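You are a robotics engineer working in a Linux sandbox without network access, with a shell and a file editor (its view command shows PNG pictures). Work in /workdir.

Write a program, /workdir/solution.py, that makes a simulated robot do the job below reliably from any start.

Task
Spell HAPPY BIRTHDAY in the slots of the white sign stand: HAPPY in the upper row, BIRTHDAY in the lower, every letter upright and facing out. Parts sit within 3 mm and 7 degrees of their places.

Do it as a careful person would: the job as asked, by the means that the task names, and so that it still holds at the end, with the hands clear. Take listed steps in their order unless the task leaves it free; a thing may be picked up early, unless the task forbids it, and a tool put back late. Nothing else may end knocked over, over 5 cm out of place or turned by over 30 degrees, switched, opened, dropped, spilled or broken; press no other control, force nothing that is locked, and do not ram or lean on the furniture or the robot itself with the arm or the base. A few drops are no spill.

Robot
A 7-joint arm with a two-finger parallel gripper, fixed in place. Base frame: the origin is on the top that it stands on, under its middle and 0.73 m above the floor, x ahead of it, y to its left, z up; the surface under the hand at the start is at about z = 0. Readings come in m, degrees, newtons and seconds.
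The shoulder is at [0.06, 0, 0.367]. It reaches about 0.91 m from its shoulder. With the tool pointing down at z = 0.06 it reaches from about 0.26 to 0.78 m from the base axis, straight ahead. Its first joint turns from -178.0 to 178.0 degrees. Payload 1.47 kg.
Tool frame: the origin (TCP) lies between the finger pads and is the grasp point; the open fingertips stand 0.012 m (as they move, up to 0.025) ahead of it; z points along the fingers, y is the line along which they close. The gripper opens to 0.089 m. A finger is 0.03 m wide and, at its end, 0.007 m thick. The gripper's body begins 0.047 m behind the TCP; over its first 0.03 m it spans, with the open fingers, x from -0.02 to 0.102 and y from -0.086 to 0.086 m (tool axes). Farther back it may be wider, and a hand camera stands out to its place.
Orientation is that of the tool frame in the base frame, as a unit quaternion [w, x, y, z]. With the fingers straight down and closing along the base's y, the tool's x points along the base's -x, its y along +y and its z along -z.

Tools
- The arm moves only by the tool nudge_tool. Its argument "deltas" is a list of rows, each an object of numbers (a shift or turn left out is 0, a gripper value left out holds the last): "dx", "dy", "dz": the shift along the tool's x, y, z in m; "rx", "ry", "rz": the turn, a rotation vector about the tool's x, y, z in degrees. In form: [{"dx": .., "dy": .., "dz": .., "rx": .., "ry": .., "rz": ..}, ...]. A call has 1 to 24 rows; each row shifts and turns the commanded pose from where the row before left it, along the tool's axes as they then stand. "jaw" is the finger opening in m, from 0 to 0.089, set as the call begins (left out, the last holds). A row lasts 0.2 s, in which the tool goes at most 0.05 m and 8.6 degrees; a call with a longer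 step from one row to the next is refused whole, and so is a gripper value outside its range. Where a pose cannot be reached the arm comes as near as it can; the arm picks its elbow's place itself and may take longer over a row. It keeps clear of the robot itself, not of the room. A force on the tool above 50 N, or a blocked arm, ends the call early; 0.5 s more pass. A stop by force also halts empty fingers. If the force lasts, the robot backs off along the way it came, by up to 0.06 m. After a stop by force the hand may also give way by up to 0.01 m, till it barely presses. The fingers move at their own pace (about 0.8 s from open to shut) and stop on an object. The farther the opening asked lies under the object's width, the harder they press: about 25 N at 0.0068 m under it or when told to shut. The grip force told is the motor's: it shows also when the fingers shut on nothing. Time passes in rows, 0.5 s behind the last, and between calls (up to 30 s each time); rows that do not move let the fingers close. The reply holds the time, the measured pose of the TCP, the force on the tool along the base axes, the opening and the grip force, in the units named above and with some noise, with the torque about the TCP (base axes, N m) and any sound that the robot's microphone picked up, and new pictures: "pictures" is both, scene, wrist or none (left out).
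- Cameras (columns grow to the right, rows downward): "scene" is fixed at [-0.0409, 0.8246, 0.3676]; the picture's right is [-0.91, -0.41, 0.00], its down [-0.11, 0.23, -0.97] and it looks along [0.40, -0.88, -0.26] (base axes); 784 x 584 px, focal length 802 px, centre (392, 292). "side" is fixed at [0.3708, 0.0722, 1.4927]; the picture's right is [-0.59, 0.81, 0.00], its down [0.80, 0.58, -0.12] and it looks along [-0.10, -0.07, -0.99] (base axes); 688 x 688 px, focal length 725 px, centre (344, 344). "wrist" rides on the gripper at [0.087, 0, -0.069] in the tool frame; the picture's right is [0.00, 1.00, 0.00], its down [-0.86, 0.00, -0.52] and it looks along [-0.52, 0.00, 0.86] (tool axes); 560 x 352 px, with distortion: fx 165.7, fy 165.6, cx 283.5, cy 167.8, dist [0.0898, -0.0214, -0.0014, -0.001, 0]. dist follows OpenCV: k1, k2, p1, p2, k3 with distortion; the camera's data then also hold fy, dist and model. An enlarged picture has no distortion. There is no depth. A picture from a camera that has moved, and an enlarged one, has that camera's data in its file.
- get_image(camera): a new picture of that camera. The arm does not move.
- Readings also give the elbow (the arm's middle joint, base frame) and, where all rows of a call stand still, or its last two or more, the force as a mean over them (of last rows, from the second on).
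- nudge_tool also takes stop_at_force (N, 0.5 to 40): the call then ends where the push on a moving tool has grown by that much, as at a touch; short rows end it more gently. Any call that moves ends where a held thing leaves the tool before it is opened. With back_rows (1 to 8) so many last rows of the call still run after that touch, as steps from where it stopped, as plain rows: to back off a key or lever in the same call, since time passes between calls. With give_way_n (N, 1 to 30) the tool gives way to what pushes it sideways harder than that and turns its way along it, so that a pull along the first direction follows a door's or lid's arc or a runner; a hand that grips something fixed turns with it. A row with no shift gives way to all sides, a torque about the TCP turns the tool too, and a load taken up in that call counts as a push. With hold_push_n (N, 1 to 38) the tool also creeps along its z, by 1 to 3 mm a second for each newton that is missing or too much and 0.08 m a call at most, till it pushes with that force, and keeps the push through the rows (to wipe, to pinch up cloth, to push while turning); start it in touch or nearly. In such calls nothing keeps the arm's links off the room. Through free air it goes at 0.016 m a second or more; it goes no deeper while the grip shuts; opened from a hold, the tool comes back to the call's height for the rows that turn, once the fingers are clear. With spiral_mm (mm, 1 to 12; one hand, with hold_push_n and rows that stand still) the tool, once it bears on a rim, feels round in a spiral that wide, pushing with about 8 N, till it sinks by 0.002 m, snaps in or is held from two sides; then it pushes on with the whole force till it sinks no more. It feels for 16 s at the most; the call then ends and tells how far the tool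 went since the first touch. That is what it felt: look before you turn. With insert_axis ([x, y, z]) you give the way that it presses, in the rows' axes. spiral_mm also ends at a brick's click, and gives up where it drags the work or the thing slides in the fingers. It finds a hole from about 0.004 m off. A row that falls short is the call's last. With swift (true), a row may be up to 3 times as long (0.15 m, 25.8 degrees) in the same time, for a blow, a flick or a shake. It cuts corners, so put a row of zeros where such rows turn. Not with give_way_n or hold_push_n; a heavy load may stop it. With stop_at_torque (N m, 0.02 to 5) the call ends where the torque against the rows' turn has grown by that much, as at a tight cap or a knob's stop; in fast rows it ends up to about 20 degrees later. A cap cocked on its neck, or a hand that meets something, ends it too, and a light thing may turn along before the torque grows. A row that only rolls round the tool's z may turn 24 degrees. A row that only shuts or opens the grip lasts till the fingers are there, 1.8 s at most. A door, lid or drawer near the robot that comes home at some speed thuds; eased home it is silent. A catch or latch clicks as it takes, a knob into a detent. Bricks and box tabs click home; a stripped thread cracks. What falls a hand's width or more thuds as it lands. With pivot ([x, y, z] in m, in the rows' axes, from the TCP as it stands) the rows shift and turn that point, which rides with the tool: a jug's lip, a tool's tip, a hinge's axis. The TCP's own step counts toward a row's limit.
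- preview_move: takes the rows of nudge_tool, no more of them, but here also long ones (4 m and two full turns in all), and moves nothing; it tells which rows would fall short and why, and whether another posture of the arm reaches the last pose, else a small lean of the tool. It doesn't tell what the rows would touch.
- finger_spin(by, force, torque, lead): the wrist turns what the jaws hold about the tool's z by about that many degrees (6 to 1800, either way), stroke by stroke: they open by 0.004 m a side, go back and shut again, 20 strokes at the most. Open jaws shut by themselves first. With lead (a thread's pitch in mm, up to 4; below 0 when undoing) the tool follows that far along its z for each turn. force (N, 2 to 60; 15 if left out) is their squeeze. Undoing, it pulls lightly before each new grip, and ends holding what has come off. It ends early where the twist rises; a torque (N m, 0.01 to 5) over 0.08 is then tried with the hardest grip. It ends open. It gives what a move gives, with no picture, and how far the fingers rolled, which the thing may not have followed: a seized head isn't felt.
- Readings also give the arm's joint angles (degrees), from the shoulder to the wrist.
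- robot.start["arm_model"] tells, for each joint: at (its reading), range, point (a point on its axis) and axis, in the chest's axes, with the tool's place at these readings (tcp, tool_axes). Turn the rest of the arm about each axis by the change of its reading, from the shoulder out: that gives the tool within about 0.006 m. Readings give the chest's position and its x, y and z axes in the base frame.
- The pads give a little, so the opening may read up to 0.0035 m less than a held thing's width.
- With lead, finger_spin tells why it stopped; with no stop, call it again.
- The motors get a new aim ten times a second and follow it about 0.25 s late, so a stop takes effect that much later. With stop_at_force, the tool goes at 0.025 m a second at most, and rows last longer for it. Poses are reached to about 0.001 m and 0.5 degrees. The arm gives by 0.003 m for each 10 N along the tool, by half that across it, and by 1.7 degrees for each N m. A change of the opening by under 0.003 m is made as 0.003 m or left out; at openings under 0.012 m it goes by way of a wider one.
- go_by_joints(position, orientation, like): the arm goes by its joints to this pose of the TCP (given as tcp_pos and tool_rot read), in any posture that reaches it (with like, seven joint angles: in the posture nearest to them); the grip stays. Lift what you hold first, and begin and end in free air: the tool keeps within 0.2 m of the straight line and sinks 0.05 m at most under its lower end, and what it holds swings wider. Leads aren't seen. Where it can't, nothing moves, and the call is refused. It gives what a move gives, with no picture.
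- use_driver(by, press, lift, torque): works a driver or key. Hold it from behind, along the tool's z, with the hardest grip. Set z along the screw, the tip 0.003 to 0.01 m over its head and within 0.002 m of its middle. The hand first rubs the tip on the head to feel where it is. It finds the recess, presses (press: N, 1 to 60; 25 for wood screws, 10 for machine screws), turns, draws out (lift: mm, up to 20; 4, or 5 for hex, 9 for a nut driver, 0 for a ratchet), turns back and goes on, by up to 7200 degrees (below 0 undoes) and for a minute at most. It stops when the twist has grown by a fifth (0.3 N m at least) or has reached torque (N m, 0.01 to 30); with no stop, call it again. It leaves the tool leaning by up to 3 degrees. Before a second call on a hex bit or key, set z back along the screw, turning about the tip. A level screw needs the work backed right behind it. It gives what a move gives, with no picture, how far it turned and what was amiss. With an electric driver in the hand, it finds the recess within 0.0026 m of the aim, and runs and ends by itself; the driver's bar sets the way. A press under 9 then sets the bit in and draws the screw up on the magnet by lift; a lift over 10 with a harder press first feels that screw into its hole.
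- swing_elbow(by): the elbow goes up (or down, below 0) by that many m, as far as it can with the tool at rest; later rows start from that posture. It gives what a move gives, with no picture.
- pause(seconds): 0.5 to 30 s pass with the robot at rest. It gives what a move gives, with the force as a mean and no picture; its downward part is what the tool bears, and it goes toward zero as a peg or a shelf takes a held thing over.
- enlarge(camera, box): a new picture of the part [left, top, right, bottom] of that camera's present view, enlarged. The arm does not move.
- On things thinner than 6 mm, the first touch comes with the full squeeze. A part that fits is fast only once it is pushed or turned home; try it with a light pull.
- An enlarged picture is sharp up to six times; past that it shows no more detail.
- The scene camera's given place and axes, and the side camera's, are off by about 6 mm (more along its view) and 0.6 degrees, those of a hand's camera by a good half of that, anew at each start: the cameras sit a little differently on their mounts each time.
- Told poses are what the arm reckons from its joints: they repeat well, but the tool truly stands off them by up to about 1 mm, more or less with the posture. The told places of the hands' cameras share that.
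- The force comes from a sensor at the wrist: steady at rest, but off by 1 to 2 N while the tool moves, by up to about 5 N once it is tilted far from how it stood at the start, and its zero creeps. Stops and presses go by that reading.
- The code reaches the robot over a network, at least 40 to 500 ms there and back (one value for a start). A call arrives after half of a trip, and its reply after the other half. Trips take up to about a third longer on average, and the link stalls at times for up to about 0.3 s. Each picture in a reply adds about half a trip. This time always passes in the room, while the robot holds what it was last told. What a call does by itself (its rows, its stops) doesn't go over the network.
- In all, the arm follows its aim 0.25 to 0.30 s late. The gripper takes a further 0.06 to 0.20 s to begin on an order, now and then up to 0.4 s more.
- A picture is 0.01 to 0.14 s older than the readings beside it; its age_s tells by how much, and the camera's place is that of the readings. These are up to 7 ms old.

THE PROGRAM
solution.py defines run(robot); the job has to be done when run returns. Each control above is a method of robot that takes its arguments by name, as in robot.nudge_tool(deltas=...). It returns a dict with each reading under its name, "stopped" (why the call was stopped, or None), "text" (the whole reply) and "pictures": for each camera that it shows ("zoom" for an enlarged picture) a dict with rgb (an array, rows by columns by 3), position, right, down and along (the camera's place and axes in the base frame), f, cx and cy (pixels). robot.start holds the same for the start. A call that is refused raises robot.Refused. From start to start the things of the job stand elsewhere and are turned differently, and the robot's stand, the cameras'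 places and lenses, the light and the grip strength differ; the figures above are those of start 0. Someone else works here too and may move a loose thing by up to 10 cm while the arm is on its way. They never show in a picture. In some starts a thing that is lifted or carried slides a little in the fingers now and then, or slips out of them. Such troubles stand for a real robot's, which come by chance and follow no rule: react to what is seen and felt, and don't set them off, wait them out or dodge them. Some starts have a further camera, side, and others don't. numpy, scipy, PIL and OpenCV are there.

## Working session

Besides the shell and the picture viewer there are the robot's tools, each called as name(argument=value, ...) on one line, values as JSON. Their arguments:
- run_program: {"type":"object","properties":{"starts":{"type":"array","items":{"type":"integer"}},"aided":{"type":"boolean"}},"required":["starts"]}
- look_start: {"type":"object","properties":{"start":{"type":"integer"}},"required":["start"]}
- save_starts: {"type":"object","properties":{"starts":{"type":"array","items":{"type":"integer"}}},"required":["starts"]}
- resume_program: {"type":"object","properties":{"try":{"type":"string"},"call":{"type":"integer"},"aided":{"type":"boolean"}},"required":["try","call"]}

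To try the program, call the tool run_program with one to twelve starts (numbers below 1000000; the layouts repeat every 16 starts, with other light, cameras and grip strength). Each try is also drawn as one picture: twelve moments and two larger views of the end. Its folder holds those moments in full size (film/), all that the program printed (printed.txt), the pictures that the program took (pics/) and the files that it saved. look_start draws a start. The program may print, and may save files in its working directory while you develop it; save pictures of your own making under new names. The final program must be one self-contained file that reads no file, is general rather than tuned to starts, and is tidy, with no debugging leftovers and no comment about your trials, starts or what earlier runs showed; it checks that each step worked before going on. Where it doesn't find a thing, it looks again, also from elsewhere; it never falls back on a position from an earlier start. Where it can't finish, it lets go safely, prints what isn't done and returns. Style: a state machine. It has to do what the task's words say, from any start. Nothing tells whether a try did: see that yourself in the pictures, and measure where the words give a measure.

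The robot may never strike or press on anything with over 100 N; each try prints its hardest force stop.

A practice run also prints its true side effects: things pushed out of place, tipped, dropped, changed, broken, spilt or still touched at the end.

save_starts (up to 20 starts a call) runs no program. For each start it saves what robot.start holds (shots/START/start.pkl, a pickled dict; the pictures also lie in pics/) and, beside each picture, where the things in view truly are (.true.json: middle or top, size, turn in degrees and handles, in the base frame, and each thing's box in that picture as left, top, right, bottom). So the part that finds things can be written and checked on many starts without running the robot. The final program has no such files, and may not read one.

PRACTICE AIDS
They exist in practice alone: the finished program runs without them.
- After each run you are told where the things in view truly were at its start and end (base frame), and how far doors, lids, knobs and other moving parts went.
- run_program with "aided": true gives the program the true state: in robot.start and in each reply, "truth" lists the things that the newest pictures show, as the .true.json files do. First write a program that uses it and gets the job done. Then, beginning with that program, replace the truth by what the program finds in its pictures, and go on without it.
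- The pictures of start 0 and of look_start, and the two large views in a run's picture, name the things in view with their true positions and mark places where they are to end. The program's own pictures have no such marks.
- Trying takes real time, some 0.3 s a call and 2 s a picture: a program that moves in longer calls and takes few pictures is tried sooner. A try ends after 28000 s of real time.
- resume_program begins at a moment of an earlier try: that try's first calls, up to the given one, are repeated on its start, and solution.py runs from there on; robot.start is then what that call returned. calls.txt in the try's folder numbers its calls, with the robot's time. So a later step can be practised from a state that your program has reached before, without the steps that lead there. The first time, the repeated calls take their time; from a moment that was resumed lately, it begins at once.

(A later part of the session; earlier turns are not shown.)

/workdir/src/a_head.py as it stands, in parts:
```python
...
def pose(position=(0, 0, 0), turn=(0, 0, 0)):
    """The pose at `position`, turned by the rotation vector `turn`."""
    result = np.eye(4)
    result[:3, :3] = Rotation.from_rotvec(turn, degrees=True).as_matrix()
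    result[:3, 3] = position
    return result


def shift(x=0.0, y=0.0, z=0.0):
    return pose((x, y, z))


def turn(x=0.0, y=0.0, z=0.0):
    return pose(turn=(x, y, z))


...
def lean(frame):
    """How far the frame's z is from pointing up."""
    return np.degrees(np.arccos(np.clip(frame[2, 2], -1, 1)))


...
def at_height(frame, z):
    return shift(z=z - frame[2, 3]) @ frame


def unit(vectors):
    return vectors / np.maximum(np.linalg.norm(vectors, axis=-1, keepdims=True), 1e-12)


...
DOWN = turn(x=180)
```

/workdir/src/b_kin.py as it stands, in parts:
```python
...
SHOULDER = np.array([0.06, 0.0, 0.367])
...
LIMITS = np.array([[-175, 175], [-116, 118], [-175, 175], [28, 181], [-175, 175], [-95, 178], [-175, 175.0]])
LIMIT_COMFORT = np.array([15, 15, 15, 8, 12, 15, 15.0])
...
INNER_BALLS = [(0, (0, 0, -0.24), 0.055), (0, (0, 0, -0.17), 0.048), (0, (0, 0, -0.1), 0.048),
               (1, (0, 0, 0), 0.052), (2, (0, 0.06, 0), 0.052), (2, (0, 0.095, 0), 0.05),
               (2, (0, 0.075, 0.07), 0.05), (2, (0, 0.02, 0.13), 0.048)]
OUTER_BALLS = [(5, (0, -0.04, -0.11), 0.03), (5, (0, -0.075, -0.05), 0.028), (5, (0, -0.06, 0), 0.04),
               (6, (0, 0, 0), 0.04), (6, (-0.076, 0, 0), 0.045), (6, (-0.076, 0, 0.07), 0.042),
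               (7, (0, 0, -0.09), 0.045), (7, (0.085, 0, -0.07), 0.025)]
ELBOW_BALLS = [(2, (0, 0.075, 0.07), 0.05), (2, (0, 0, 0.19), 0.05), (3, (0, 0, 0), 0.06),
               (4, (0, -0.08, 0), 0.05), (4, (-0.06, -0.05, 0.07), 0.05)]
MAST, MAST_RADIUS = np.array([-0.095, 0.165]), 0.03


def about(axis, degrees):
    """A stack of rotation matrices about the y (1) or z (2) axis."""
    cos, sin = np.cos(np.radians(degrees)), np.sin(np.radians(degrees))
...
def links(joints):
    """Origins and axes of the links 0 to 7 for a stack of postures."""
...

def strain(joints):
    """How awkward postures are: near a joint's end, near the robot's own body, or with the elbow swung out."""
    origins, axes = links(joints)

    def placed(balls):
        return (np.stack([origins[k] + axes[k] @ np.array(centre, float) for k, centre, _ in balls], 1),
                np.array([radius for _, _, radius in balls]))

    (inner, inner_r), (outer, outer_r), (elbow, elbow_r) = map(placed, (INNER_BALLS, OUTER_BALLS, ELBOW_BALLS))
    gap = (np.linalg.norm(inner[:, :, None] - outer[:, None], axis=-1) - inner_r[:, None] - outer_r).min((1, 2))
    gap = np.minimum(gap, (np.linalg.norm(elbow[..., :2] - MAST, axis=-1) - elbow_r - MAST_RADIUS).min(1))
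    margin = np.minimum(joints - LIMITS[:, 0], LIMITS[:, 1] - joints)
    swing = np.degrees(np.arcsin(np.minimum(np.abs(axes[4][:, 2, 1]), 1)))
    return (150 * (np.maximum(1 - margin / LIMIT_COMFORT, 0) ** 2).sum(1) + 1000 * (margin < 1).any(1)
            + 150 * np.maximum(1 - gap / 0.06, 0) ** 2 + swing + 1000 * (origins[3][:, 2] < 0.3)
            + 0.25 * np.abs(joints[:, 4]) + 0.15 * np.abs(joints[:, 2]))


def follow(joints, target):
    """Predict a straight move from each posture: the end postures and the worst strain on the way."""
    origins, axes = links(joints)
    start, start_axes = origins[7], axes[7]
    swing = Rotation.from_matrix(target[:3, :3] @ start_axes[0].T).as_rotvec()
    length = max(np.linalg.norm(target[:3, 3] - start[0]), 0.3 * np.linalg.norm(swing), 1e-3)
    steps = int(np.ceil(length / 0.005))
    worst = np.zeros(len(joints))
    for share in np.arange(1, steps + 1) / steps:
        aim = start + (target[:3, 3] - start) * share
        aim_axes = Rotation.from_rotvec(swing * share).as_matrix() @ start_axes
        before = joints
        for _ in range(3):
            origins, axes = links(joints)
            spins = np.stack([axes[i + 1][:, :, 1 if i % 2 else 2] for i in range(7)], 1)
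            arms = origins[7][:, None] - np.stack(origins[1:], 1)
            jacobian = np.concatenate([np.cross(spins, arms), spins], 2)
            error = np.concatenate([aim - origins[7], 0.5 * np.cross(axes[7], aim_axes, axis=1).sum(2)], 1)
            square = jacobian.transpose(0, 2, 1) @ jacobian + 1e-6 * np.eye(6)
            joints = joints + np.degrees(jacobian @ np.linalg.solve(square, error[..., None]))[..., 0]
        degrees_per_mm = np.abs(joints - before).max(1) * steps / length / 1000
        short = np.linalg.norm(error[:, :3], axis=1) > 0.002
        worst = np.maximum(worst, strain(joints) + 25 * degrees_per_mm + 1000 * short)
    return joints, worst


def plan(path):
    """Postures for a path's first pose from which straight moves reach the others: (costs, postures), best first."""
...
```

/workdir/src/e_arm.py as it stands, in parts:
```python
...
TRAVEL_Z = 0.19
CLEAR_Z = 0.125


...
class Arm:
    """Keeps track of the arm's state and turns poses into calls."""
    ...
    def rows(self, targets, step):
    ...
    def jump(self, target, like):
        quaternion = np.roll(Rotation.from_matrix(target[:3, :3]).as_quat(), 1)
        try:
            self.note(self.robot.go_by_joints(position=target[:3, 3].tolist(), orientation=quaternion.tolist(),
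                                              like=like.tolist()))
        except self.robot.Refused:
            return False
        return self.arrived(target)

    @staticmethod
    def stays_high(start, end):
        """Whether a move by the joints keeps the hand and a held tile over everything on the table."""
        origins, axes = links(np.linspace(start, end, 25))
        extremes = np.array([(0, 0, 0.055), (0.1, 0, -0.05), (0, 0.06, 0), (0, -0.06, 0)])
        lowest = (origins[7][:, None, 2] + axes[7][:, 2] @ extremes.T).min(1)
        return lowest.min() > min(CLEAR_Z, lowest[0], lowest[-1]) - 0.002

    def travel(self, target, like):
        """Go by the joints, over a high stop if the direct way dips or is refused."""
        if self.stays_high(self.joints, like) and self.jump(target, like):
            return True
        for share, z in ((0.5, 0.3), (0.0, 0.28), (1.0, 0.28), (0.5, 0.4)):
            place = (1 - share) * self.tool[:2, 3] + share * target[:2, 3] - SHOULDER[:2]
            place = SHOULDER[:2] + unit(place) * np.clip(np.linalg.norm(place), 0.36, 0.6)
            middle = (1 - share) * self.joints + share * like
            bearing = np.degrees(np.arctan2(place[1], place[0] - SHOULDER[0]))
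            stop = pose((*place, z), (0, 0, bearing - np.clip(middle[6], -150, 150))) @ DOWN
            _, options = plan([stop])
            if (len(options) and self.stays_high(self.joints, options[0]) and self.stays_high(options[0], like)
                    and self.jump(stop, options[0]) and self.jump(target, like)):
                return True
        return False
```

```bash
cd /workdir; tail -45 runs/005_start4/calls.txt | cut -c1-150| tr '\n' ';'; cat > ex2.py <<'E'

np.set_printoptions(suppress=True,precision=4,linewidth=200)
def run(robot):
    print(robot.start.keys())
    class R:
        Refused=robot.Refused
        start=dict(robot.start)
        def __getattr__(s,n):
            def f(**k):
                try: return getattr(robot,n)(**k)
                except robot.Refused as e: print('   REF',n,e); raise
            return f
    r=R()
    r.start=robot.nudge_tool(deltas=[{'dx':0}],pictures='wrist')
    arm=Arm(r);print(arm.joints,arm.tool[:3,3])
    slot=pose([0.2195,-0.1675,0],[0,0,-93.5])@shift(-0.1225,-0.031,0.024)
    for side in (0,180):
      for tilt in (0,8,-8):
        T=slot@shift(z=0.032)@turn(z=side)@DOWN@turn(y=tilt);out=unit(T[:2,3]-SHOULDER[:2])
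        for o in (0,0.06):
            p=[shift(*(out*o))@at_height(T,TRAVEL_Z),at_height(T,0.135),T]
            c,Q=plan(p)
            if not len(c): continue
            home=pose((0.42,-0.15,0.3),(0,0,-20-np.clip(Q[0][6],-150,150)))@DOWN
            print('home',arm.jump(home,plan([home])[1][0]))
            print(side,tilt,o,int(c[0]),Q[0].round(),'high',arm.stays_high(arm.joints,Q[0]));ok=arm.jump(p[0],Q[0]);print('  ->',ok,arm.joints)
            if ok: print('  ',robot.preview_move(deltas=arm.rows(p[1:],0.02))['text'])
E
cat src/a_head.py src/b_kin.py src/c_view.py src/e_arm.py ex2.py > solution.py
```

```text
30 46.9 s enlarge;31 51.9 s go_by_joints;32 53.3 s nudge_tool;33 53.4 s enlarge;34 56.1 s nudge_tool;35 56.1 s enlarge;36 57.6 s nudge_tool;37 59.8 s nudge_tool;38 59.9 s enlarge;39 62.9 s go_by_joints;40 63.8 s go_by_joints;41 66.6 s go_by_joints;42 67.9 s go_by_joints;43 69.1 s go_by_joints;44 70.1 s go_by_joints;45 71.0 s go_by_joints;46 72.3 s go_by_joints;47 73.6 s go_by_joints;48 74.5 s go_by_joints;49 75.4 s go_by_joints;50 76.7 s go_by_joints;51 78.1 s go_by_joints;52 79.0 s go_by_joints;53 80.4 s go_by_joints;54 81.9 s go_by_joints;55 83.2 s go_by_joints;56 84.1 s go_by_joints;57 85.1 s go_by_joints;58 86.3 s go_by_joints;59 87.6 s go_by_joints;60 88.5 s go_by_joints;61 89.5 s go_by_joints;62 90.9 s go_by_joints;63 92.5 s go_by_joints;64 93.4 s go_by_joints;65 94.9 s go_by_joints;66 96.2 s go_by_joints;67 97.4 s go_by_joints;68 98.4 s go_by_joints;69 99.3 s go_by_joints;70 100.6 s go_by_joints;71 102.3 s go_by_joints;72 103.2 s go_by_joints;73 104.9 s go_by_joints;74 106.2 s go_by_joints;
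```

resume_program(try="runs/005_start4", call=60)

```text
start 4: the program ran to its end; ended at 111 s after 25 calls; force stops 0; side effects: sign tile5 is still touched; picture: runs/006_start4/film.png
truly, at the start (base frame, m): sign stand middle [0.219, -0.168, 0.033], turned -94.0 degrees; letter tile middle [0.31, -0.515, 0.035], turned -91.0 degrees; letter tile middle [0.265, 0.047, 0.035], turned -90.0 degrees; letter tile middle [0.375, 0.233, 0.035], turned 90.0 degrees; letter tile middle [0.42, -0.454, 0.035], turned -91.0 degrees; letter tile middle [0.311, -0.391, 0.035], turned -91.0 degrees; letter tile middle [0.419, -0.578, 0.035], turned -91.0 degrees; letter tile middle [0.265, 0.171, 0.035], turned -90.0 degrees; letter tile middle [0.375, 0.109, 0.035], turned -90.0 degrees; letter tile middle [0.265, 0.233, 0.035], turned 90.0 degrees; letter tile middle [0.375, 0.047, 0.035], turned -90.0 degrees; letter tile middle [0.42, -0.516, 0.035], turned -91.0 degrees; letter tile middle [0.309, -0.577, 0.035], turned -91.0 degrees; letter tile middle [0.375, 0.171, 0.035], turned -90.0 degrees; spare letter middle [0.421, -0.392, 0.035], turned -91.0 degrees; spare letter middle [0.31, -0.453, 0.035], turned -91.0 degrees
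truly, at the end (base frame, m): sign stand middle [0.219, -0.168, 0.033], turned -94.0 degrees; letter tile middle [0.31, -0.515, 0.035], turned -91.0 degrees; letter tile middle [0.265, 0.047, 0.035], turned -90.0 degrees; letter tile middle [0.375, 0.233, 0.035], turned 90.0 degrees; letter tile middle [0.42, -0.454, 0.035], turned -91.0 degrees; letter tile middle [0.311, -0.391, 0.035], turned -91.0 degrees; letter tile middle [0.421, -0.148, 0.276], turned 51.0 degrees; letter tile middle [0.265, 0.171, 0.035], turned -90.0 degrees; letter tile middle [0.375, 0.109, 0.035], turned -90.0 degrees; letter tile middle [0.265, 0.233, 0.035], turned 90.0 degrees; letter tile middle [0.375, 0.047, 0.035], turned -90.0 degrees; letter tile middle [0.42, -0.516, 0.035], turned -91.0 degrees; letter tile middle [0.309, -0.577, 0.035], turned -91.0 degrees; letter tile middle [0.375, 0.171, 0.035], turned -90.0 degrees; favour jar lid middle [0.565, -0.1, 0.081], turned 90.0 degrees; favour jar middle [0.565, -0.1, 0.043], turned 90.0 degrees
opped', 'text', 'time_s', 'tcp_pos', 'tool_rot', 'ft_force', 'torque', 'grip_width', 'grip_force', 'joint angles', 'elbow', 'chest position', 'chest axes', 'pictures', 'arm_model'])
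[-18.6 -17.9   0.8 143.2   0.3  54.6  99.5] [ 0.4032 -0.1095  0.2803]
home True
0 0 0 178 [  63.   78. -118.  173. -119.  -82.  163.] high False
   REF go_by_joints it found no way there; nothing moved
  -> False [-24.2 -13.6   1.5 135.9   0.5  57.5 147. ]
home True
0 0 0.06 180 [  58.   79. -109.  162. -111.  -85.  169.] high False
   REF go_by_joints it found no way there; nothing moved
  -> False [-24.2 -13.5   1.4 135.8   0.5  57.6 146.9]
home True
0 8 0 70 [ 21. -22. -15. 165. 159. -40. -62.] high True
   REF go_by_joints it found no way there; nothing moved
  -> False [-20.  -13.5  -2.4 135.8  -0.8  57.6 -64. ]
home True
0 8 0.06 70 [ 23. -10. -24. 153. 160. -38. -71.] high True
   REF go_by_joints it found no way there; nothing moved
  -> False [-23.4 -13.5   0.8 135.8   0.1  57.5 -73.9]
home True
0 -8 0 62 [ -44.  -17.    8.  161. -166.  -40. -134.] high True
   REF go_by_joints it found no way there; nothing moved
  -> False [ -20.7  -13.6   -1.8  135.8   -0.4   57.6 -136.1]
home True
0 -8 0.06 60 [ -48.   -5.   17.  150. -166.  -40. -128.] high True
   REF go_by_joints it found no way there; nothing moved
  -> False [ -21.2  -13.6   -1.4  135.8   -0.3   57.6 -130.5]
home True
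180 0 0 178 [  63.   78. -118.  173. -119.  -82.  -17.] high False
   REF go_by_joints it found no way there; nothing moved
  -> False [-23.4 -13.3   0.8 135.6   0.1  57.7 -20.1]
home True
180 0 0.06 180 [  58.   79. -109.  162. -111.  -85.  -11.] high False
   REF go_by_joints it found no way there; nothing moved
  -> False [-24.  -13.4   1.4 135.5   0.2  58.  -13.9]
home True
180 8 0 62 [ -44.  -17.    8.  161. -166.  -40.   46.] high True
   REF go_by_joints it found no way there; nothing moved
  -> False [-25.7 -13.4   2.8 135.5   0.9  57.9  42.5]
home True
180 8 0.06 60 [ -48.   -5.   17.  150. -166.  -40.   52.] high True
   REF go_by_joints it found no way there; nothing moved
  -> False [-22.7 -13.3   0.  135.6   0.1  57.9  48.9]
home True
180 -8 0 70 [ 21. -22. -15. 165. 159. -40. 118.] high True
   REF go_by_joints it found no way there; nothing moved
  -> False [-24.6 -13.6   1.8 135.8   0.8  57.7 114.4]
home True
180 -8 0.06 70 [ 23. -10. -24. 153. 160. -38. 109.] high True
   REF go_by_joints it found no way there; nothing moved
  -> False [-23.6 -13.5   0.8 135.8   0.5  57.7 105.9]
```

```bash
cd /workdir; ls; ls runs src; cat > ex2.py <<'E'

np.set_printoptions(suppress=True,precision=3,linewidth=200)
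def run(robot):
    class R:
        Refused=robot.Refused
        def __getattr__(s,n):
            def f(**k):
                try: return getattr(robot,n)(**k)
                except robot.Refused as e: print('   REF',n,e); raise
            return f
    r=R()
    r.start=robot.nudge_tool(deltas=[{'dx':0}],pictures='wrist')
    arm=Arm(r);print(arm.joints,arm.tool[:3,3],arm.jaw)
    def fk(q):
        o,a=links(np.array([q],float));T=shift(*o[7][0]);T[:3,:3]=a[7][0];return T
    home=[-20,-13,0,136,0,57,60]
    for q in [[-20,-13,0,136,120,57,60],[-20,-13,0,136,165,-57,60],[-20,10,0,125,165,-45,60],[-48,-5,17,150,-166,-40,52],[38.1,-29.3,-40.2,164.0,152.1,-42.7,117.0],[21,-22,-15,165,159,-40,118],[23,-10,-24,153,160,-38,109],[58,79,-109,162,-111,-85,-11]]:
        for h in (home,[-39.7,-25.3,0,154.8,0,50.4,-10]):
            arm.jump(fk(home),np.array(home,float));ok0=arm.jump(fk(h),np.array(h,float))
            P=np.array([fk(x)[:3,3] for x in np.linspace(arm.joints,q,21)]);L=np.linspace(P[0],P[-1],21)
            tilt=max(180-lean(fk(x)) for x in np.linspace(arm.joints,q,21))
            t0=arm.reply['time_s'];ok=arm.jump(fk(q),np.array(q,float))
            print(ok0,q,P[-1],'dev',np.linalg.norm(P-L,axis=1).max().round(3),'minz',P[:,2].min().round(3),'tilt',round(tilt),'->',ok,arm.joints if ok else '',round(arm.reply['time_s']-t0,1))
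E
cat src/a_head.py src/b_kin.py src/c_view.py src/e_arm.py ex2.py > solution.py
```

```text
ex.py
ex2.py
ex_common.py
fitgeo.py
geo.py
kin.py
mont.py
pics
runs
shots
solution.py
sph.py
src
start0
summ.py
t_plan.py
t_plan2.py
v
runs:
002_start4
003_start4
004_start4
005_start4
006_start4

src:
a_head.py
b_kin.py
c_view.py
e_arm.py
```

resume_program(try="runs/005_start4", call=60)

```text
start 4: the program ran to its end; ended at 147 s after 49 calls; force stops 0; side effects: sign tile5 is still touched; picture: runs/007_start4/film.png
truly, at the start (base frame, m): sign stand middle [0.219, -0.168, 0.033], turned -94.0 degrees; letter tile middle [0.31, -0.515, 0.035], turned -91.0 degrees; letter tile middle [0.265, 0.047, 0.035], turned -90.0 degrees; letter tile middle [0.375, 0.233, 0.035], turned 90.0 degrees; letter tile middle [0.42, -0.454, 0.035], turned -91.0 degrees; letter tile middle [0.311, -0.391, 0.035], turned -91.0 degrees; letter tile middle [0.419, -0.578, 0.035], turned -91.0 degrees; letter tile middle [0.265, 0.171, 0.035], turned -90.0 degrees; letter tile middle [0.375, 0.109, 0.035], turned -90.0 degrees; letter tile middle [0.265, 0.233, 0.035], turned 90.0 degrees; letter tile middle [0.375, 0.047, 0.035], turned -90.0 degrees; letter tile middle [0.42, -0.516, 0.035], turned -91.0 degrees; letter tile middle [0.309, -0.577, 0.035], turned -91.0 degrees; letter tile middle [0.375, 0.171, 0.035], turned -90.0 degrees; spare letter middle [0.421, -0.392, 0.035], turned -91.0 degrees; spare letter middle [0.31, -0.453, 0.035], turned -91.0 degrees
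truly, at the end (base frame, m): sign stand middle [0.219, -0.168, 0.033], turned -94.0 degrees; letter tile middle [0.31, -0.515, 0.035], turned -91.0 degrees; letter tile middle [0.265, 0.047, 0.035], turned -90.0 degrees; letter tile middle [0.375, 0.233, 0.035], turned 90.0 degrees; letter tile middle [0.42, -0.454, 0.035], turned -91.0 degrees; letter tile middle [0.311, -0.391, 0.035], turned -91.0 degrees; letter tile middle [0.297, -0.198, 0.225], turned 150.0 degrees; letter tile middle [0.265, 0.171, 0.035], turned -90.0 degrees; letter tile middle [0.375, 0.109, 0.035], turned -90.0 degrees; letter tile middle [0.265, 0.233, 0.035], turned 90.0 degrees; letter tile middle [0.375, 0.047, 0.035], turned -90.0 degrees; letter tile middle [0.42, -0.516, 0.035], turned -91.0 degrees; letter tile middle [0.309, -0.577, 0.035], turned -91.0 degrees; letter tile middle [0.375, 0.171, 0.035], turned -90.0 degrees; spare letter middle [0.421, -0.392, 0.035], turned -91.0 degrees; favour jar lid middle [0.565, -0.1, 0.081], turned 90.0 degrees
tilt 93 -> True [-18.7 -12.9  -1.2 135.8 119.8  56.7  60. ] 3.1
True [-20, -13, 0, 136, 120, 57, 60] [ 0.604 -0.045  0.504] dev 0.06 minz 0.249 tilt 93 -> True [-21.8 -13.    1.7 135.9 119.8  57.2  60.4] 3.9
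   REF go_by_joints it found no way there; nothing moved
True [-20, -13, 0, 136, 165, -57, 60] [ 0.267 -0.144  0.303] dev 0.244 minz 0.296 tilt 57 -> False  0.0
   REF go_by_joints it found no way there; nothing moved
True [-20, -13, 0, 136, 165, -57, 60] [ 0.267 -0.144  0.303] dev 0.233 minz 0.249 tilt 54 -> False  0.0
   REF go_by_joints it found no way there; nothing moved
True [-20, 10, 0, 125, 165, -45, 60] [ 0.349 -0.168  0.217] dev 0.223 minz 0.217 tilt 51 -> False  0.0
   REF go_by_joints it found no way there; nothing moved
True [-20, 10, 0, 125, 165, -45, 60] [ 0.349 -0.168  0.217] dev 0.214 minz 0.217 tilt 47 -> False  0.0
   REF go_by_joints it found no way there; nothing moved
True [-48, -5, 17, 150, -166, -40, 52] [ 0.251 -0.059  0.19 ] dev 0.21 minz 0.19 tilt 46 -> False  0.0
   REF go_by_joints it found no way there; nothing moved
True [-48, -5, 17, 150, -166, -40, 52] [ 0.251 -0.059  0.19 ] dev 0.2 minz 0.19 tilt 42 -> False  0.0
   REF go_by_joints it found no way there; nothing moved
True [38.1, -29.3, -40.2, 164.0, 152.1, -42.7, 117.0] [ 0.2   -0.047  0.19 ] dev 0.22 minz 0.19 tilt 50 -> False  0.0
   REF go_by_joints it found no way there; nothing moved
True [38.1, -29.3, -40.2, 164.0, 152.1, -42.7, 117.0] [ 0.2   -0.047  0.19 ] dev 0.211 minz 0.19 tilt 47 -> False  0.0
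   REF go_by_joints it found no way there; nothing moved
True [21, -22, -15, 165, 159, -40, 118] [ 0.194 -0.045  0.189] dev 0.212 minz 0.189 tilt 46 -> False  0.0
   REF go_by_joints it found no way there; nothing moved
True [21, -22, -15, 165, 159, -40, 118] [ 0.194 -0.045  0.189] dev 0.202 minz 0.189 tilt 43 -> False  0.0
   REF go_by_joints it found no way there; nothing moved
True [23, -10, -24, 153, 160, -38, 109] [ 0.256 -0.063  0.192] dev 0.205 minz 0.192 tilt 46 -> False  0.0
   REF go_by_joints it found no way there; nothing moved
True [23, -10, -24, 153, 160, -38, 109] [ 0.256 -0.063  0.192] dev 0.197 minz 0.192 tilt 43 -> False  0.0
   REF go_by_joints it found no way there; nothing moved
True [58, 79, -109, 162, -111, -85, -11] [ 0.255 -0.064  0.192] dev 0.218 minz 0.071 tilt 23 -> False  0.0
   REF go_by_joints it found no way there; nothing moved
True [58, 79, -109, 162, -111, -85, -11] [ 0.255 -0.064  0.192] dev 0.182 minz 0.065 tilt 16 -> False  0.0
```

resume_program(try="runs/005_start4", call=2)

```text
start 4: the program ran to its end; ended at 143 s after 49 calls; force stops 0; side effects: none; picture: runs/008_start4/film.png
truly, at the start (base frame, m): sign stand middle [0.219, -0.168, 0.033], turned -94.0 degrees; letter tile middle [0.31, -0.515, 0.035], turned -91.0 degrees; letter tile middle [0.265, 0.047, 0.035], turned -90.0 degrees; letter tile middle [0.375, 0.233, 0.035], turned 90.0 degrees; letter tile middle [0.42, -0.454, 0.035], turned -91.0 degrees; letter tile middle [0.311, -0.391, 0.035], turned -91.0 degrees; letter tile middle [0.419, -0.578, 0.035], turned -91.0 degrees; letter tile middle [0.265, 0.171, 0.035], turned -90.0 degrees; letter tile middle [0.375, 0.109, 0.035], turned -90.0 degrees; letter tile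 middle [0.265, 0.233, 0.035], turned 90.0 degrees; letter tile middle [0.375, 0.047, 0.035], turned -90.0 degrees; letter tile middle [0.42, -0.516, 0.035], turned -91.0 degrees; letter tile middle [0.309, -0.577, 0.035], turned -91.0 degrees; letter tile middle [0.375, 0.171, 0.035], turned -90.0 degrees; spare letter middle [0.421, -0.392, 0.035], turned -91.0 degrees; spare letter middle [0.31, -0.453, 0.035], turned -91.0 degrees
truly, at the end (base frame, m): sign stand middle [0.219, -0.168, 0.033], turned -94.0 degrees; letter tile middle [0.31, -0.515, 0.035], turned -91.0 degrees; letter tile middle [0.265, 0.047, 0.035], turned -90.0 degrees; letter tile middle [0.375, 0.233, 0.035], turned 90.0 degrees; letter tile middle [0.42, -0.454, 0.035], turned -91.0 degrees; letter tile middle [0.311, -0.391, 0.035], turned -91.0 degrees; letter tile middle [0.419, -0.578, 0.035], turned -91.0 degrees; letter tile middle [0.265, 0.171, 0.035], turned -90.0 degrees; letter tile middle [0.375, 0.109, 0.035], turned -90.0 degrees; letter tile middle [0.265, 0.233, 0.035], turned 90.0 degrees; letter tile middle [0.375, 0.047, 0.035], turned -90.0 degrees; letter tile middle [0.42, -0.516, 0.035], turned -91.0 degrees; letter tile middle [0.309, -0.577, 0.035], turned -91.0 degrees; letter tile middle [0.375, 0.171, 0.035], turned -90.0 degrees; spare letter middle [0.265, 0.109, 0.035], turned -90.0 degrees; left letter board middle [0.345, 0.14, 0.01], turned -90.0 degrees
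.9  -4.5  -3.1 118.1  -0.1  66.5 -89.9] [ 0.349 -0.345  0.35 ] 0.0887
True [-20, -13, 0, 136, 120, 57, 60] [ 0.604 -0.045  0.504] dev 0.083 minz 0.295 tilt 93 -> True [-16.1 -12.9  -3.6 135.9 119.9  56.4  59.5] 3.2
True [-20, -13, 0, 136, 120, 57, 60] [ 0.604 -0.045  0.504] dev 0.06 minz 0.249 tilt 93 -> True [-17.4 -12.9  -2.4 135.8 119.7  56.6  59.8] 3.1
True [-20, -13, 0, 136, 165, -57, 60] [ 0.267 -0.144  0.303] dev 0.245 minz 0.296 tilt 57 -> True [-16.8 -13.2  -2.7 136.2 164.4 -57.   60.8] 4.0
True [-20, -13, 0, 136, 165, -57, 60] [ 0.267 -0.144  0.303] dev 0.233 minz 0.249 tilt 54 -> True [-17.1 -13.2  -2.4 136.2 164.3 -57.   61. ] 4.0
True [-20, 10, 0, 125, 165, -45, 60] [ 0.349 -0.168  0.217] dev 0.223 minz 0.217 tilt 50 -> True [-19.7   9.9  -0.1 125.1 164.8 -44.9  60.2] 4.6
True [-20, 10, 0, 125, 165, -45, 60] [ 0.349 -0.168  0.217] dev 0.214 minz 0.217 tilt 47 -> True [-18.5  10.2  -1.6 124.8 165.3 -45.1  59.5] 4.2
True [-48, -5, 17, 150, -166, -40, 52] [ 0.251 -0.059  0.19 ] dev 0.21 minz 0.19 tilt 46 -> True [ -45.4   -4.7   14.4  149.9 -166.3  -40.    52.4] 4.1
True [-48, -5, 17, 150, -166, -40, 52] [ 0.251 -0.059  0.19 ] dev 0.201 minz 0.19 tilt 43 -> True [ -48.6   -5.    17.3  150.1 -165.6  -40.    51.2] 4.1
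True [38.1, -29.3, -40.2, 164.0, 152.1, -42.7, 117.0] [ 0.2   -0.047  0.19 ] dev 0.22 minz 0.19 tilt 50 -> True [ 35.6 -28.4 -38.8 163.9 153.6 -42.  114.5] 3.9
True [38.1, -29.3, -40.2, 164.0, 152.1, -42.7, 117.0] [ 0.2   -0.047  0.19 ] dev 0.21 minz 0.19 tilt 47 -> True [ 35.5 -28.5 -38.4 164.  153.6 -42.  114.8] 3.9
   REF go_by_joints it found no way there; nothing moved
True [21, -22, -15, 165, 159, -40, 118] [ 0.194 -0.045  0.189] dev 0.211 minz 0.189 tilt 46 -> False  0.0
   REF go_by_joints it found no way there; nothing moved
True [21, -22, -15, 165, 159, -40, 118] [ 0.194 -0.045  0.189] dev 0.202 minz 0.189 tilt 43 -> False  0.0
True [23, -10, -24, 153, 160, -38, 109] [ 0.256 -0.063  0.192] dev 0.206 minz 0.192 tilt 46 -> True [ 19.4 -10.  -21.  153.2 160.7 -37.5 107.8] 4.0
True [23, -10, -24, 153, 160, -38, 109] [ 0.256 -0.063  0.192] dev 0.196 minz 0.192 tilt 43 -> True [ 17.1  -9.8 -18.5 153.1 161.3 -37.6 107.6] 4.0
True [58, 79, -109, 162, -111, -85, -11] [ 0.255 -0.064  0.192] dev 0.217 minz 0.075 tilt 24 -> True [  59.2   75.6 -109.2  161.8 -112.1  -81.8   -9.7] 4.1
True [58, 79, -109, 162, -111, -85, -11] [ 0.255 -0.064  0.192] dev 0.182 minz 0.065 tilt 16 -> True [  59.3   75.5 -109.2  161.9 -112.   -81.8   -9.7] 4.2
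```

```bash
cd /workdir; python3 - <<'E'
s=open('src/b_kin.py').read()
a=s.index('def strain(joints):');b=s.index('def follow(')
s=s[:a]+'''def body_gap(origins, axes):
    """The narrowest gap between the hand and the robot's own body, or between the elbow and the mast."""
    def placed(balls):
        return (np.stack([origins[k] + axes[k] @ np.array(centre, float) for k, centre, _ in balls], 1),
                np.array([radius for _, _, radius in balls]))

    (inner, inner_r), (outer, outer_r), (elbow, elbow_r) = map(placed, (INNER_BALLS, OUTER_BALLS, ELBOW_BALLS))
    gap = (np.linalg.norm(inner[:, :, None] - outer[:, None], axis=-1) - inner_r[:, None] - outer_r).min((1, 2))
    return np.minimum(gap, (np.linalg.norm(elbow[..., :2] - MAST, axis=-1) - elbow_r - MAST_RADIUS).min(1))


def strain(joints):
    """How awkward postures are: near a joint's end, near the robot's own body, or with the elbow swung out."""
    origins, axes = links(joints)
    margin = np.minimum(joints - LIMITS[:, 0], LIMITS[:, 1] - joints)
    swing = np.degrees(np.arcsin(np.minimum(np.abs(axes[4][:, 2, 1]), 1)))
    return (150 * (np.maximum(1 - margin / LIMIT_COMFORT, 0) ** 2).sum(1) + 1000 * (margin < 1).any(1)
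            + 150 * np.maximum(1 - body_gap(origins, axes) / 0.06, 0) ** 2 + 1000 * (origins[3][:, 2] < 0.3)
            + swing + 0.25 * np.abs(joints[:, 4]) + 0.15 * np.abs(joints[:, 2]))


'''+s[b:]
s+='''
def tool_at(joints):
    origins, axes = links(joints[None])
    result = shift(*origins[7][0])
    result[:3, :3] = axes[7][0]
    return result


def room(joints):
    """For each posture: the height of the lowest point of the hand and a held tile, and the gap to the body."""
    origins, axes = links(joints)
    return (origins[7][:, None, 2] + axes[7][:, 2] @ HAND_EXTREMES.T).min(1), body_gap(origins, axes)


def route(start, end):
    """Postures through which a move by the joints stays high and clear of the body, or None."""
    heights, gaps = room(np.array([start, end]))
    floor, least_gap = min(CLEAR_Z, heights.min() - 0.003), min(0.03, gaps.min() - 0.003)

    def free(ways):
        height, gap = room(ways.reshape(-1, 7))
        return ((height > floor) & (gap > least_gap)).reshape(ways.shape[:-1]).all(0)

    if free(np.linspace(start, end, 30)):
        return [end]
    dice = np.random.default_rng(0)
    stops = start + dice.uniform(0, 1, (400, 1)) * (end - start) + dice.normal(0, 1, (400, 7)) * VIA_SPREAD
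    stops = np.clip(stops, LIMITS[:, 0] + 8, LIMITS[:, 1] - 8)
    stops = stops[free(np.linspace(start, stops, 20)) & free(np.linspace(stops, end, 20))]
    if len(stops) == 0:
        return None
    detour = np.linalg.norm(stops - start, axis=1) + np.linalg.norm(stops - end, axis=1)
    return [stops[np.argmin(detour + 0.1 * strain(stops))], end]


def stages(start, end):
    """Split a move by the joints so that in each stage the tool keeps near its straight way."""
    for count in range(1, 8):
        way = np.linspace(start, end, 2 * count + 1)
        origins, axes = links(way)
        place, pointing = origins[7], axes[7][:, :, 2]
        bow = np.linalg.norm(place[1::2] - (place[:-2:2] + place[2::2]) / 2, axis=1).max()
        nod = np.linalg.norm(pointing[1::2] - unit(pointing[:-2:2] + pointing[2::2]), axis=1).max()
        if bow < 0.13 and nod < 0.15:
            break
    return list(way[2::2])

'''
s=s.replace("MAST, MAST_RADIUS = np.array([-0.095, 0.165]), 0.03\n","""MAST, MAST_RADIUS = np.array([-0.095, 0.165]), 0.03
HAND_EXTREMES = np.array([(0, 0, 0.055), (0.1, 0, -0.05), (0, 0.06, 0), (0, -0.06, 0)])
CLEAR_Z = 0.128
VIA_SPREAD = np.array([15, 20, 15, 20, 20, 20, 10.0])
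""")
open('src/b_kin.py','w').write(s)
s=open('src/e_arm.py').read()
s=s.replace("CLEAR_Z = 0.125\n","")
a=s.index('    @staticmethod\n    def stays_high')
s=s[:a]+'''    def travel(self, target, like):
        """Go by the joints to a pose, in the given posture; tell whether it was reached."""
        stops = route(self.joints, like)
        if stops is None:
            return False
        way = [joints for start, end in zip([self.joints] + stops, stops) for joints in stages(start, end)]
        return all(self.jump(tool_at(joints), joints) for joints in way[:-1]) and self.jump(target, like)

'''
open('src/e_arm.py','w').write(s)
E
cat src/a_head.py src/b_kin.py src/c_view.py src/e_arm.py ex.py > solution.py
```

```text
(no output)
```

run_program(starts=[4], aided=true)

```text
start 4: the program crashed; ended at 82 s after 57 calls; force stops 0; side effects: sign tile5 is still touched; picture: runs/009_start4/film.png
truly, at the start (base frame, m): sign stand middle [0.219, -0.168, 0.033], turned -94.0 degrees; letter tile middle [0.31, -0.515, 0.035], turned -91.0 degrees; letter tile middle [0.265, 0.047, 0.035], turned -90.0 degrees; letter tile middle [0.375, 0.233, 0.035], turned 90.0 degrees; letter tile middle [0.42, -0.454, 0.035], turned -91.0 degrees; letter tile middle [0.311, -0.391, 0.035], turned -91.0 degrees; letter tile middle [0.419, -0.578, 0.035], turned -91.0 degrees; letter tile middle [0.265, 0.171, 0.035], turned -90.0 degrees; letter tile middle [0.375, 0.109, 0.035], turned -90.0 degrees; letter tile middle [0.265, 0.233, 0.035], turned 90.0 degrees; letter tile middle [0.375, 0.047, 0.035], turned -90.0 degrees; letter tile middle [0.42, -0.516, 0.035], turned -91.0 degrees; letter tile middle [0.309, -0.577, 0.035], turned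 -91.0 degrees; letter tile middle [0.375, 0.171, 0.035], turned -90.0 degrees; spare letter middle [0.421, -0.392, 0.035], turned -91.0 degrees; spare letter middle [0.31, -0.453, 0.035], turned -91.0 degrees
truly, at the end (base frame, m): sign stand middle [0.219, -0.168, 0.033], turned -94.0 degrees; letter tile middle [0.31, -0.515, 0.035], turned -91.0 degrees; letter tile middle [0.265, 0.047, 0.035], turned -90.0 degrees; letter tile middle [0.375, 0.233, 0.035], turned 90.0 degrees; letter tile middle [0.42, -0.454, 0.035], turned -91.0 degrees; letter tile middle [0.311, -0.391, 0.035], turned -91.0 degrees; letter tile middle [0.592, -0.389, 0.422], turned 147.0 degrees; letter tile middle [0.265, 0.171, 0.035], turned -90.0 degrees; letter tile middle [0.375, 0.109, 0.035], turned -90.0 degrees; letter tile middle [0.265, 0.233, 0.035], turned 90.0 degrees; letter tile middle [0.375, 0.047, 0.035], turned -90.0 degrees; letter tile middle [0.42, -0.516, 0.035], turned -91.0 degrees; letter tile middle [0.309, -0.577, 0.035], turned -91.0 degrees; letter tile middle [0.375, 0.171, 0.035], turned -90.0 degrees; spare letter middle [0.421, -0.392, 0.035], turned -91.0 degrees; favour jar lid middle [0.565, -0.1, 0.081], turned 90.0 degrees
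.   46. -162.]
  jump [ 0.5 -0.   0.2] [-47.2, -29.6, -3.6, 163.3, -2.3, 46.2, -159.8] F [0.3, 0.0, -0.3] g 0.0887 0.0 t 32.0 
  goto cost 19 [-20. -34. -22. 164. -16.  48. 157.]
  jump [-0.2 -0.   0. ] [-20.4, -33.5, -20.9, 164.4, -15.4, 48.3, 156.2] F [-0.2, -0.1, -0.1] g 0.0887 0.1 t 39.0 
  goto cost 17 [  38.  -42.   -0.  174.    0.   48. -142.]
  jump [ 0.2 -0.2  0.1] [39.3, -41.6, -1.6, 174.1, -1.1, 47.5, -141.1] F [-0.1, -0.1, -0.2] g 0.0887 0.1 t 45.7 
  goto cost 3 [  9.   3.  11. 134.   5.  57.  16.]
  jump [-0.1 -0.2 -0.2] [11.8, 3.1, 7.7, 134.4, 5.7, 56.9, 15.8] F [0.0, 0.0, -0.1] g 0.0887 0.0 t 49.9 
  goto cost 6 [-67.  18.  -2. 118.  23.  41.  95.]
  jump [ 0.9 -0.3  0. ] [-67.0, 18.0, -2.3, 118.1, 22.8, 40.4, 94.7] F [-0.2, 0.0, -0.2] g 0.0887 0.0 t 55.0 
  goto cost 6 [-49.  46.   3.  70. -13.  75. -41.]
  jump [ 0.2  0.  -0.1] [-49.5, 46.3, 3.4, 69.4, -13.8, 75.5, -41.0] F [-0.2, -0.2, -0.3] g 0.0887 0.0 t 59.5 
== tile 5 [0.419, -0.578, 0.035]
  grasp 100 8 180
  goto cost 7 [ -59.   62.   -2.   43.    6.   82. -150.]
  jump [-0.2  0.2  0.4] [-59.2, 61.8, -0.9, 43.5, 4.9, 81.6, -149.7] F [0.0, -0.1, 0.1] g 0.0887 0.1 t 64.8 
  hover [0.2 0.1 0.1] [-59.3, 67.2, -0.5, 46.9, 4.7, 73.0, -150.1] F [-0.1, -0.2, 0.0] g 0.0339 0.1 t 66.5 
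  down [ 0.3  0.  -0.1] [-59.4, 73.0, -0.2, 44.6, 4.6, 69.5, -150.3] F [-0.2, -0.1, -0.4] g 0.0339 0.1 t 69.3 
  shut [ 0.3 -0.2  0.1] [-59.4, 73.0, -0.2, 44.6, 4.6, 69.5, -150.3] F [-0.3, -0.1, -0.2] g 0.0119 19.9 t 70.8 
  lift [-0.2 -0.1 -1. ] [-59.7, 62.5, 0.3, 42.3, 3.9, 82.2, -149.3] F [0.0, 0.1, -0.8] g 0.0119 19.5 t 73.0 
  refused [ -44.  -16.    8.  161. -166.  -40.   46.]
  refused [ -48.   -5.   17.  150. -166.  -40.   52.]
  refused [ -32.  -16.   -2.  161. -170.  -40.   52.]
  refused [ 38. -34. -51. 163. 154. -44. 106.]
  refused [ 55. -23. -70. 150. 159. -41.  97.]
  refused [ 58. -27. -71. 151. 154. -42. 103.]
  refused [ -50.  -26.    7.  168. -166.  -43.   40.]
  refused [ -54.  -26.   11.  169. -164.  -43.   37.]
  refused [ 37. -48. -45. 171. 149. -50. 118.]
Traceback (most recent call last):
  File "solution.py", line 455, in run
    p=goto(approach(slot()@shift(z=0.008)@G,0.135 if k>4 else 0.175));
  File "solution.py", line 409, in goto
    raise Setback
<run_path>.Setback
```

```bash
cd /workdir; tail -12 runs/009_start4/calls.txt | tr '\n' ';'; cat > ex2.py <<'E'

np.set_printoptions(suppress=True,precision=3,linewidth=200)
def run(robot):
    class R:
        Refused=robot.Refused
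        def __getattr__(s,n):
            def f(**k):
                try: r=getattr(robot,n)(**k)
                except robot.Refused as e: print('   REF',np.round(k.get('like',0)),e); raise
                if n=='go_by_joints': print('   ok ',np.round(k['like']),r['joint angles'],(np.subtract(r['tcp_pos'],k['position'])*1000).round(1),r['stopped'],round(180-lean(tool_at(np.array(k['like'])))))
                return r
            return f
    r=R()
    r.start=robot.nudge_tool(deltas=[{'dx':0}],pictures='wrist')
    arm=Arm(r);print(arm.joints,arm.tool[:3,3],arm.jaw)
    home=np.array([-20,-13,0,136,0,57,60.])
    print(arm.travel(tool_at(home),home))
    q=np.array([-48,-5,17,150,-166,-40,52.])
    print(arm.travel(tool_at(q),q))
    arm.travel(tool_at(home),home)
    for q in [[-20,-13,0,136,0,30,60],[-20,-13,0,136,0,0,60],[-20,-13,0,136,-80,0,140],[-20,-13,0,136,-165,0,60],[-20,-13,0,136,-165,-30,60],[-20,-13,0,136,-165,-57,60],[-20,-13,0,136,-165,0,60],[-20,-13,0,136,0,0,60],home]:
        q=np.array(q,float);arm.jump(tool_at(q),q)
E
cat src/a_head.py src/b_kin.py src/c_view.py src/e_arm.py ex2.py > solution.py
```

```text
37 59.7 s enlarge;38 64.8 s go_by_joints;39 66.5 s nudge_tool;40 66.6 s enlarge;41 69.3 s nudge_tool;42 69.3 s enlarge;43 70.8 s nudge_tool;44 73.0 s nudge_tool;45 73.0 s enlarge;46 75.3 s go_by_joints;47 77.1 s go_by_joints;48 81.5 s go_by_joints;
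```

resume_program(try="runs/005_start4", call=60)

```text
start 4: the program ran to its end; ended at 103 s after 14 calls; force stops 0; side effects: sign tile5 is still touched; picture: runs/010_start4/film.png
truly, at the start (base frame, m): sign stand middle [0.219, -0.168, 0.033], turned -94.0 degrees; letter tile middle [0.31, -0.515, 0.035], turned -91.0 degrees; letter tile middle [0.265, 0.047, 0.035], turned -90.0 degrees; letter tile middle [0.375, 0.233, 0.035], turned 90.0 degrees; letter tile middle [0.42, -0.454, 0.035], turned -91.0 degrees; letter tile middle [0.311, -0.391, 0.035], turned -91.0 degrees; letter tile middle [0.419, -0.578, 0.035], turned -91.0 degrees; letter tile middle [0.265, 0.171, 0.035], turned -90.0 degrees; letter tile middle [0.375, 0.109, 0.035], turned -90.0 degrees; letter tile middle [0.265, 0.233, 0.035], turned 90.0 degrees; letter tile middle [0.375, 0.047, 0.035], turned -90.0 degrees; letter tile middle [0.42, -0.516, 0.035], turned -91.0 degrees; letter tile middle [0.309, -0.577, 0.035], turned -91.0 degrees; letter tile middle [0.375, 0.171, 0.035], turned -90.0 degrees; spare letter middle [0.421, -0.392, 0.035], turned -91.0 degrees; spare letter middle [0.31, -0.453, 0.035], turned -91.0 degrees
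truly, at the end (base frame, m): sign stand middle [0.219, -0.168, 0.033], turned -94.0 degrees; letter tile middle [0.31, -0.515, 0.035], turned -91.0 degrees; letter tile middle [0.265, 0.047, 0.035], turned -90.0 degrees; letter tile middle [0.375, 0.233, 0.035], turned 90.0 degrees; letter tile middle [0.42, -0.454, 0.035], turned -91.0 degrees; letter tile middle [0.311, -0.391, 0.035], turned -91.0 degrees; letter tile middle [0.426, -0.131, 0.272], turned 100.0 degrees; letter tile middle [0.265, 0.171, 0.035], turned -90.0 degrees; letter tile middle [0.375, 0.109, 0.035], turned -90.0 degrees; letter tile middle [0.265, 0.233, 0.035], turned 90.0 degrees; letter tile middle [0.375, 0.047, 0.035], turned -90.0 degrees; letter tile middle [0.42, -0.516, 0.035], turned -91.0 degrees; letter tile middle [0.309, -0.577, 0.035], turned -91.0 degrees; letter tile middle [0.375, 0.171, 0.035], turned -90.0 degrees; favour jar lid middle [0.565, -0.1, 0.081], turned 90.0 degrees; favour jar middle [0.565, -0.1, 0.043], turned 90.0 degrees
[-18.6 -17.9   0.8 143.2   0.3  54.6  99.5] [ 0.403 -0.11   0.28 ] 0.0119
   ok  [-20. -13.   0. 136.   0.  57.  60.] [-18.7, -12.9, -1.4, 136.0, -0.3, 57.0, 60.3] [-0.3 -0.5 -0.4] None 0
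True
   ok  [-28. -10.   5. 141. -56.  25.  58.] [-24.7, -10.2, 1.2, 140.5, -56.6, 25.4, 58.4] [-0.4  0.1  0. ] None 40
   REF [ -38.   -8.   11.  145. -111.   -8.   55.] it found no way there; nothing moved
False
   ok  [-20. -13.   0. 136.   0.  57.  60.] [-18.4, -13.0, -1.4, 136.1, -0.4, 56.9, 60.3] [0.3 0.4 0.1] None 0
   ok  [-20. -13.   0. 136.   0.  30.  60.] [-18.4, -13.0, -1.6, 136.0, -0.5, 29.8, 60.2] [ 0.2 -0.4  0.2] None 27
   ok  [-20. -13.   0. 136.   0.   0.  60.] [-19.3, -13.0, -0.8, 136.1, -1.1, -0.1, 60.7] [-0.4  0.3  0.4] None 57
   ok  [-20. -13.   0. 136. -80.   0. 140.] [-20.7, -12.9, 0.6, 135.9, -80.0, -0.2, 140.1] [0.2 0.  0.1] None 57
   REF [ -20.  -13.    0.  136. -165.    0.   60.] it found no way there; nothing moved
   REF [ -20.  -13.    0.  136. -165.  -30.   60.] it found no way there; nothing moved
   REF [ -20.  -13.    0.  136. -165.  -57.   60.] it found no way there; nothing moved
   REF [ -20.  -13.    0.  136. -165.    0.   60.] it found no way there; nothing moved
   ok  [-20. -13.   0. 136.   0.   0.  60.] [-18.0, -12.9, -2.4, 135.9, -3.2, -0.1, 62.6] [ 0.4  0.4 -0.2] None 57
   ok  [-20. -13.   0. 136.   0.  57.  60.] [-16.7, -13.0, -3.1, 135.9, -0.8, 57.1, 60.8] [-0.1  0.3  0.3] None 0
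```

```bash
cd /workdir; python3 - <<'E'
s=open('ex2.py').read()
a=s.index("    q=np.array([-48,-5")
s=s[:a]+'''    def seq(L):
        print('--')
        for q in L:
            q=np.array(q,float)
            if len(q)==3:q=np.r_[home[:4],q]
            arm.jump(tool_at(q),q)
    seq([[a,57,60] for a in(-30,-60,-90,-120,-150,-170)])
    seq([[-170,a,60] for a in(30,10,-10,-30,-57)])
    seq([[-170,a,60] for a in(-30,0,57)]+[[-90,57,60],[0,57,60]])
    seq([[0,0,-80],[-80,0,0],[-120,0,40],[-165,0,85],[-165,-57,85],[-165,0,85],[0,0,-80],[0,57,-80]])
    seq([[0,57,-80],[0,0,-80],[0,0,-50],[0,0,0],[0,0,80],[0,57,80]])
    seq([[0,57,80],[60,30,40],[90,0,0],[120,-30,-40],[165,-57,-80]])
'''
open('ex2.py','w').write(s)
E
cat src/a_head.py src/b_kin.py src/c_view.py src/e_arm.py ex2.py > solution.py
```

```text
(no output)
```

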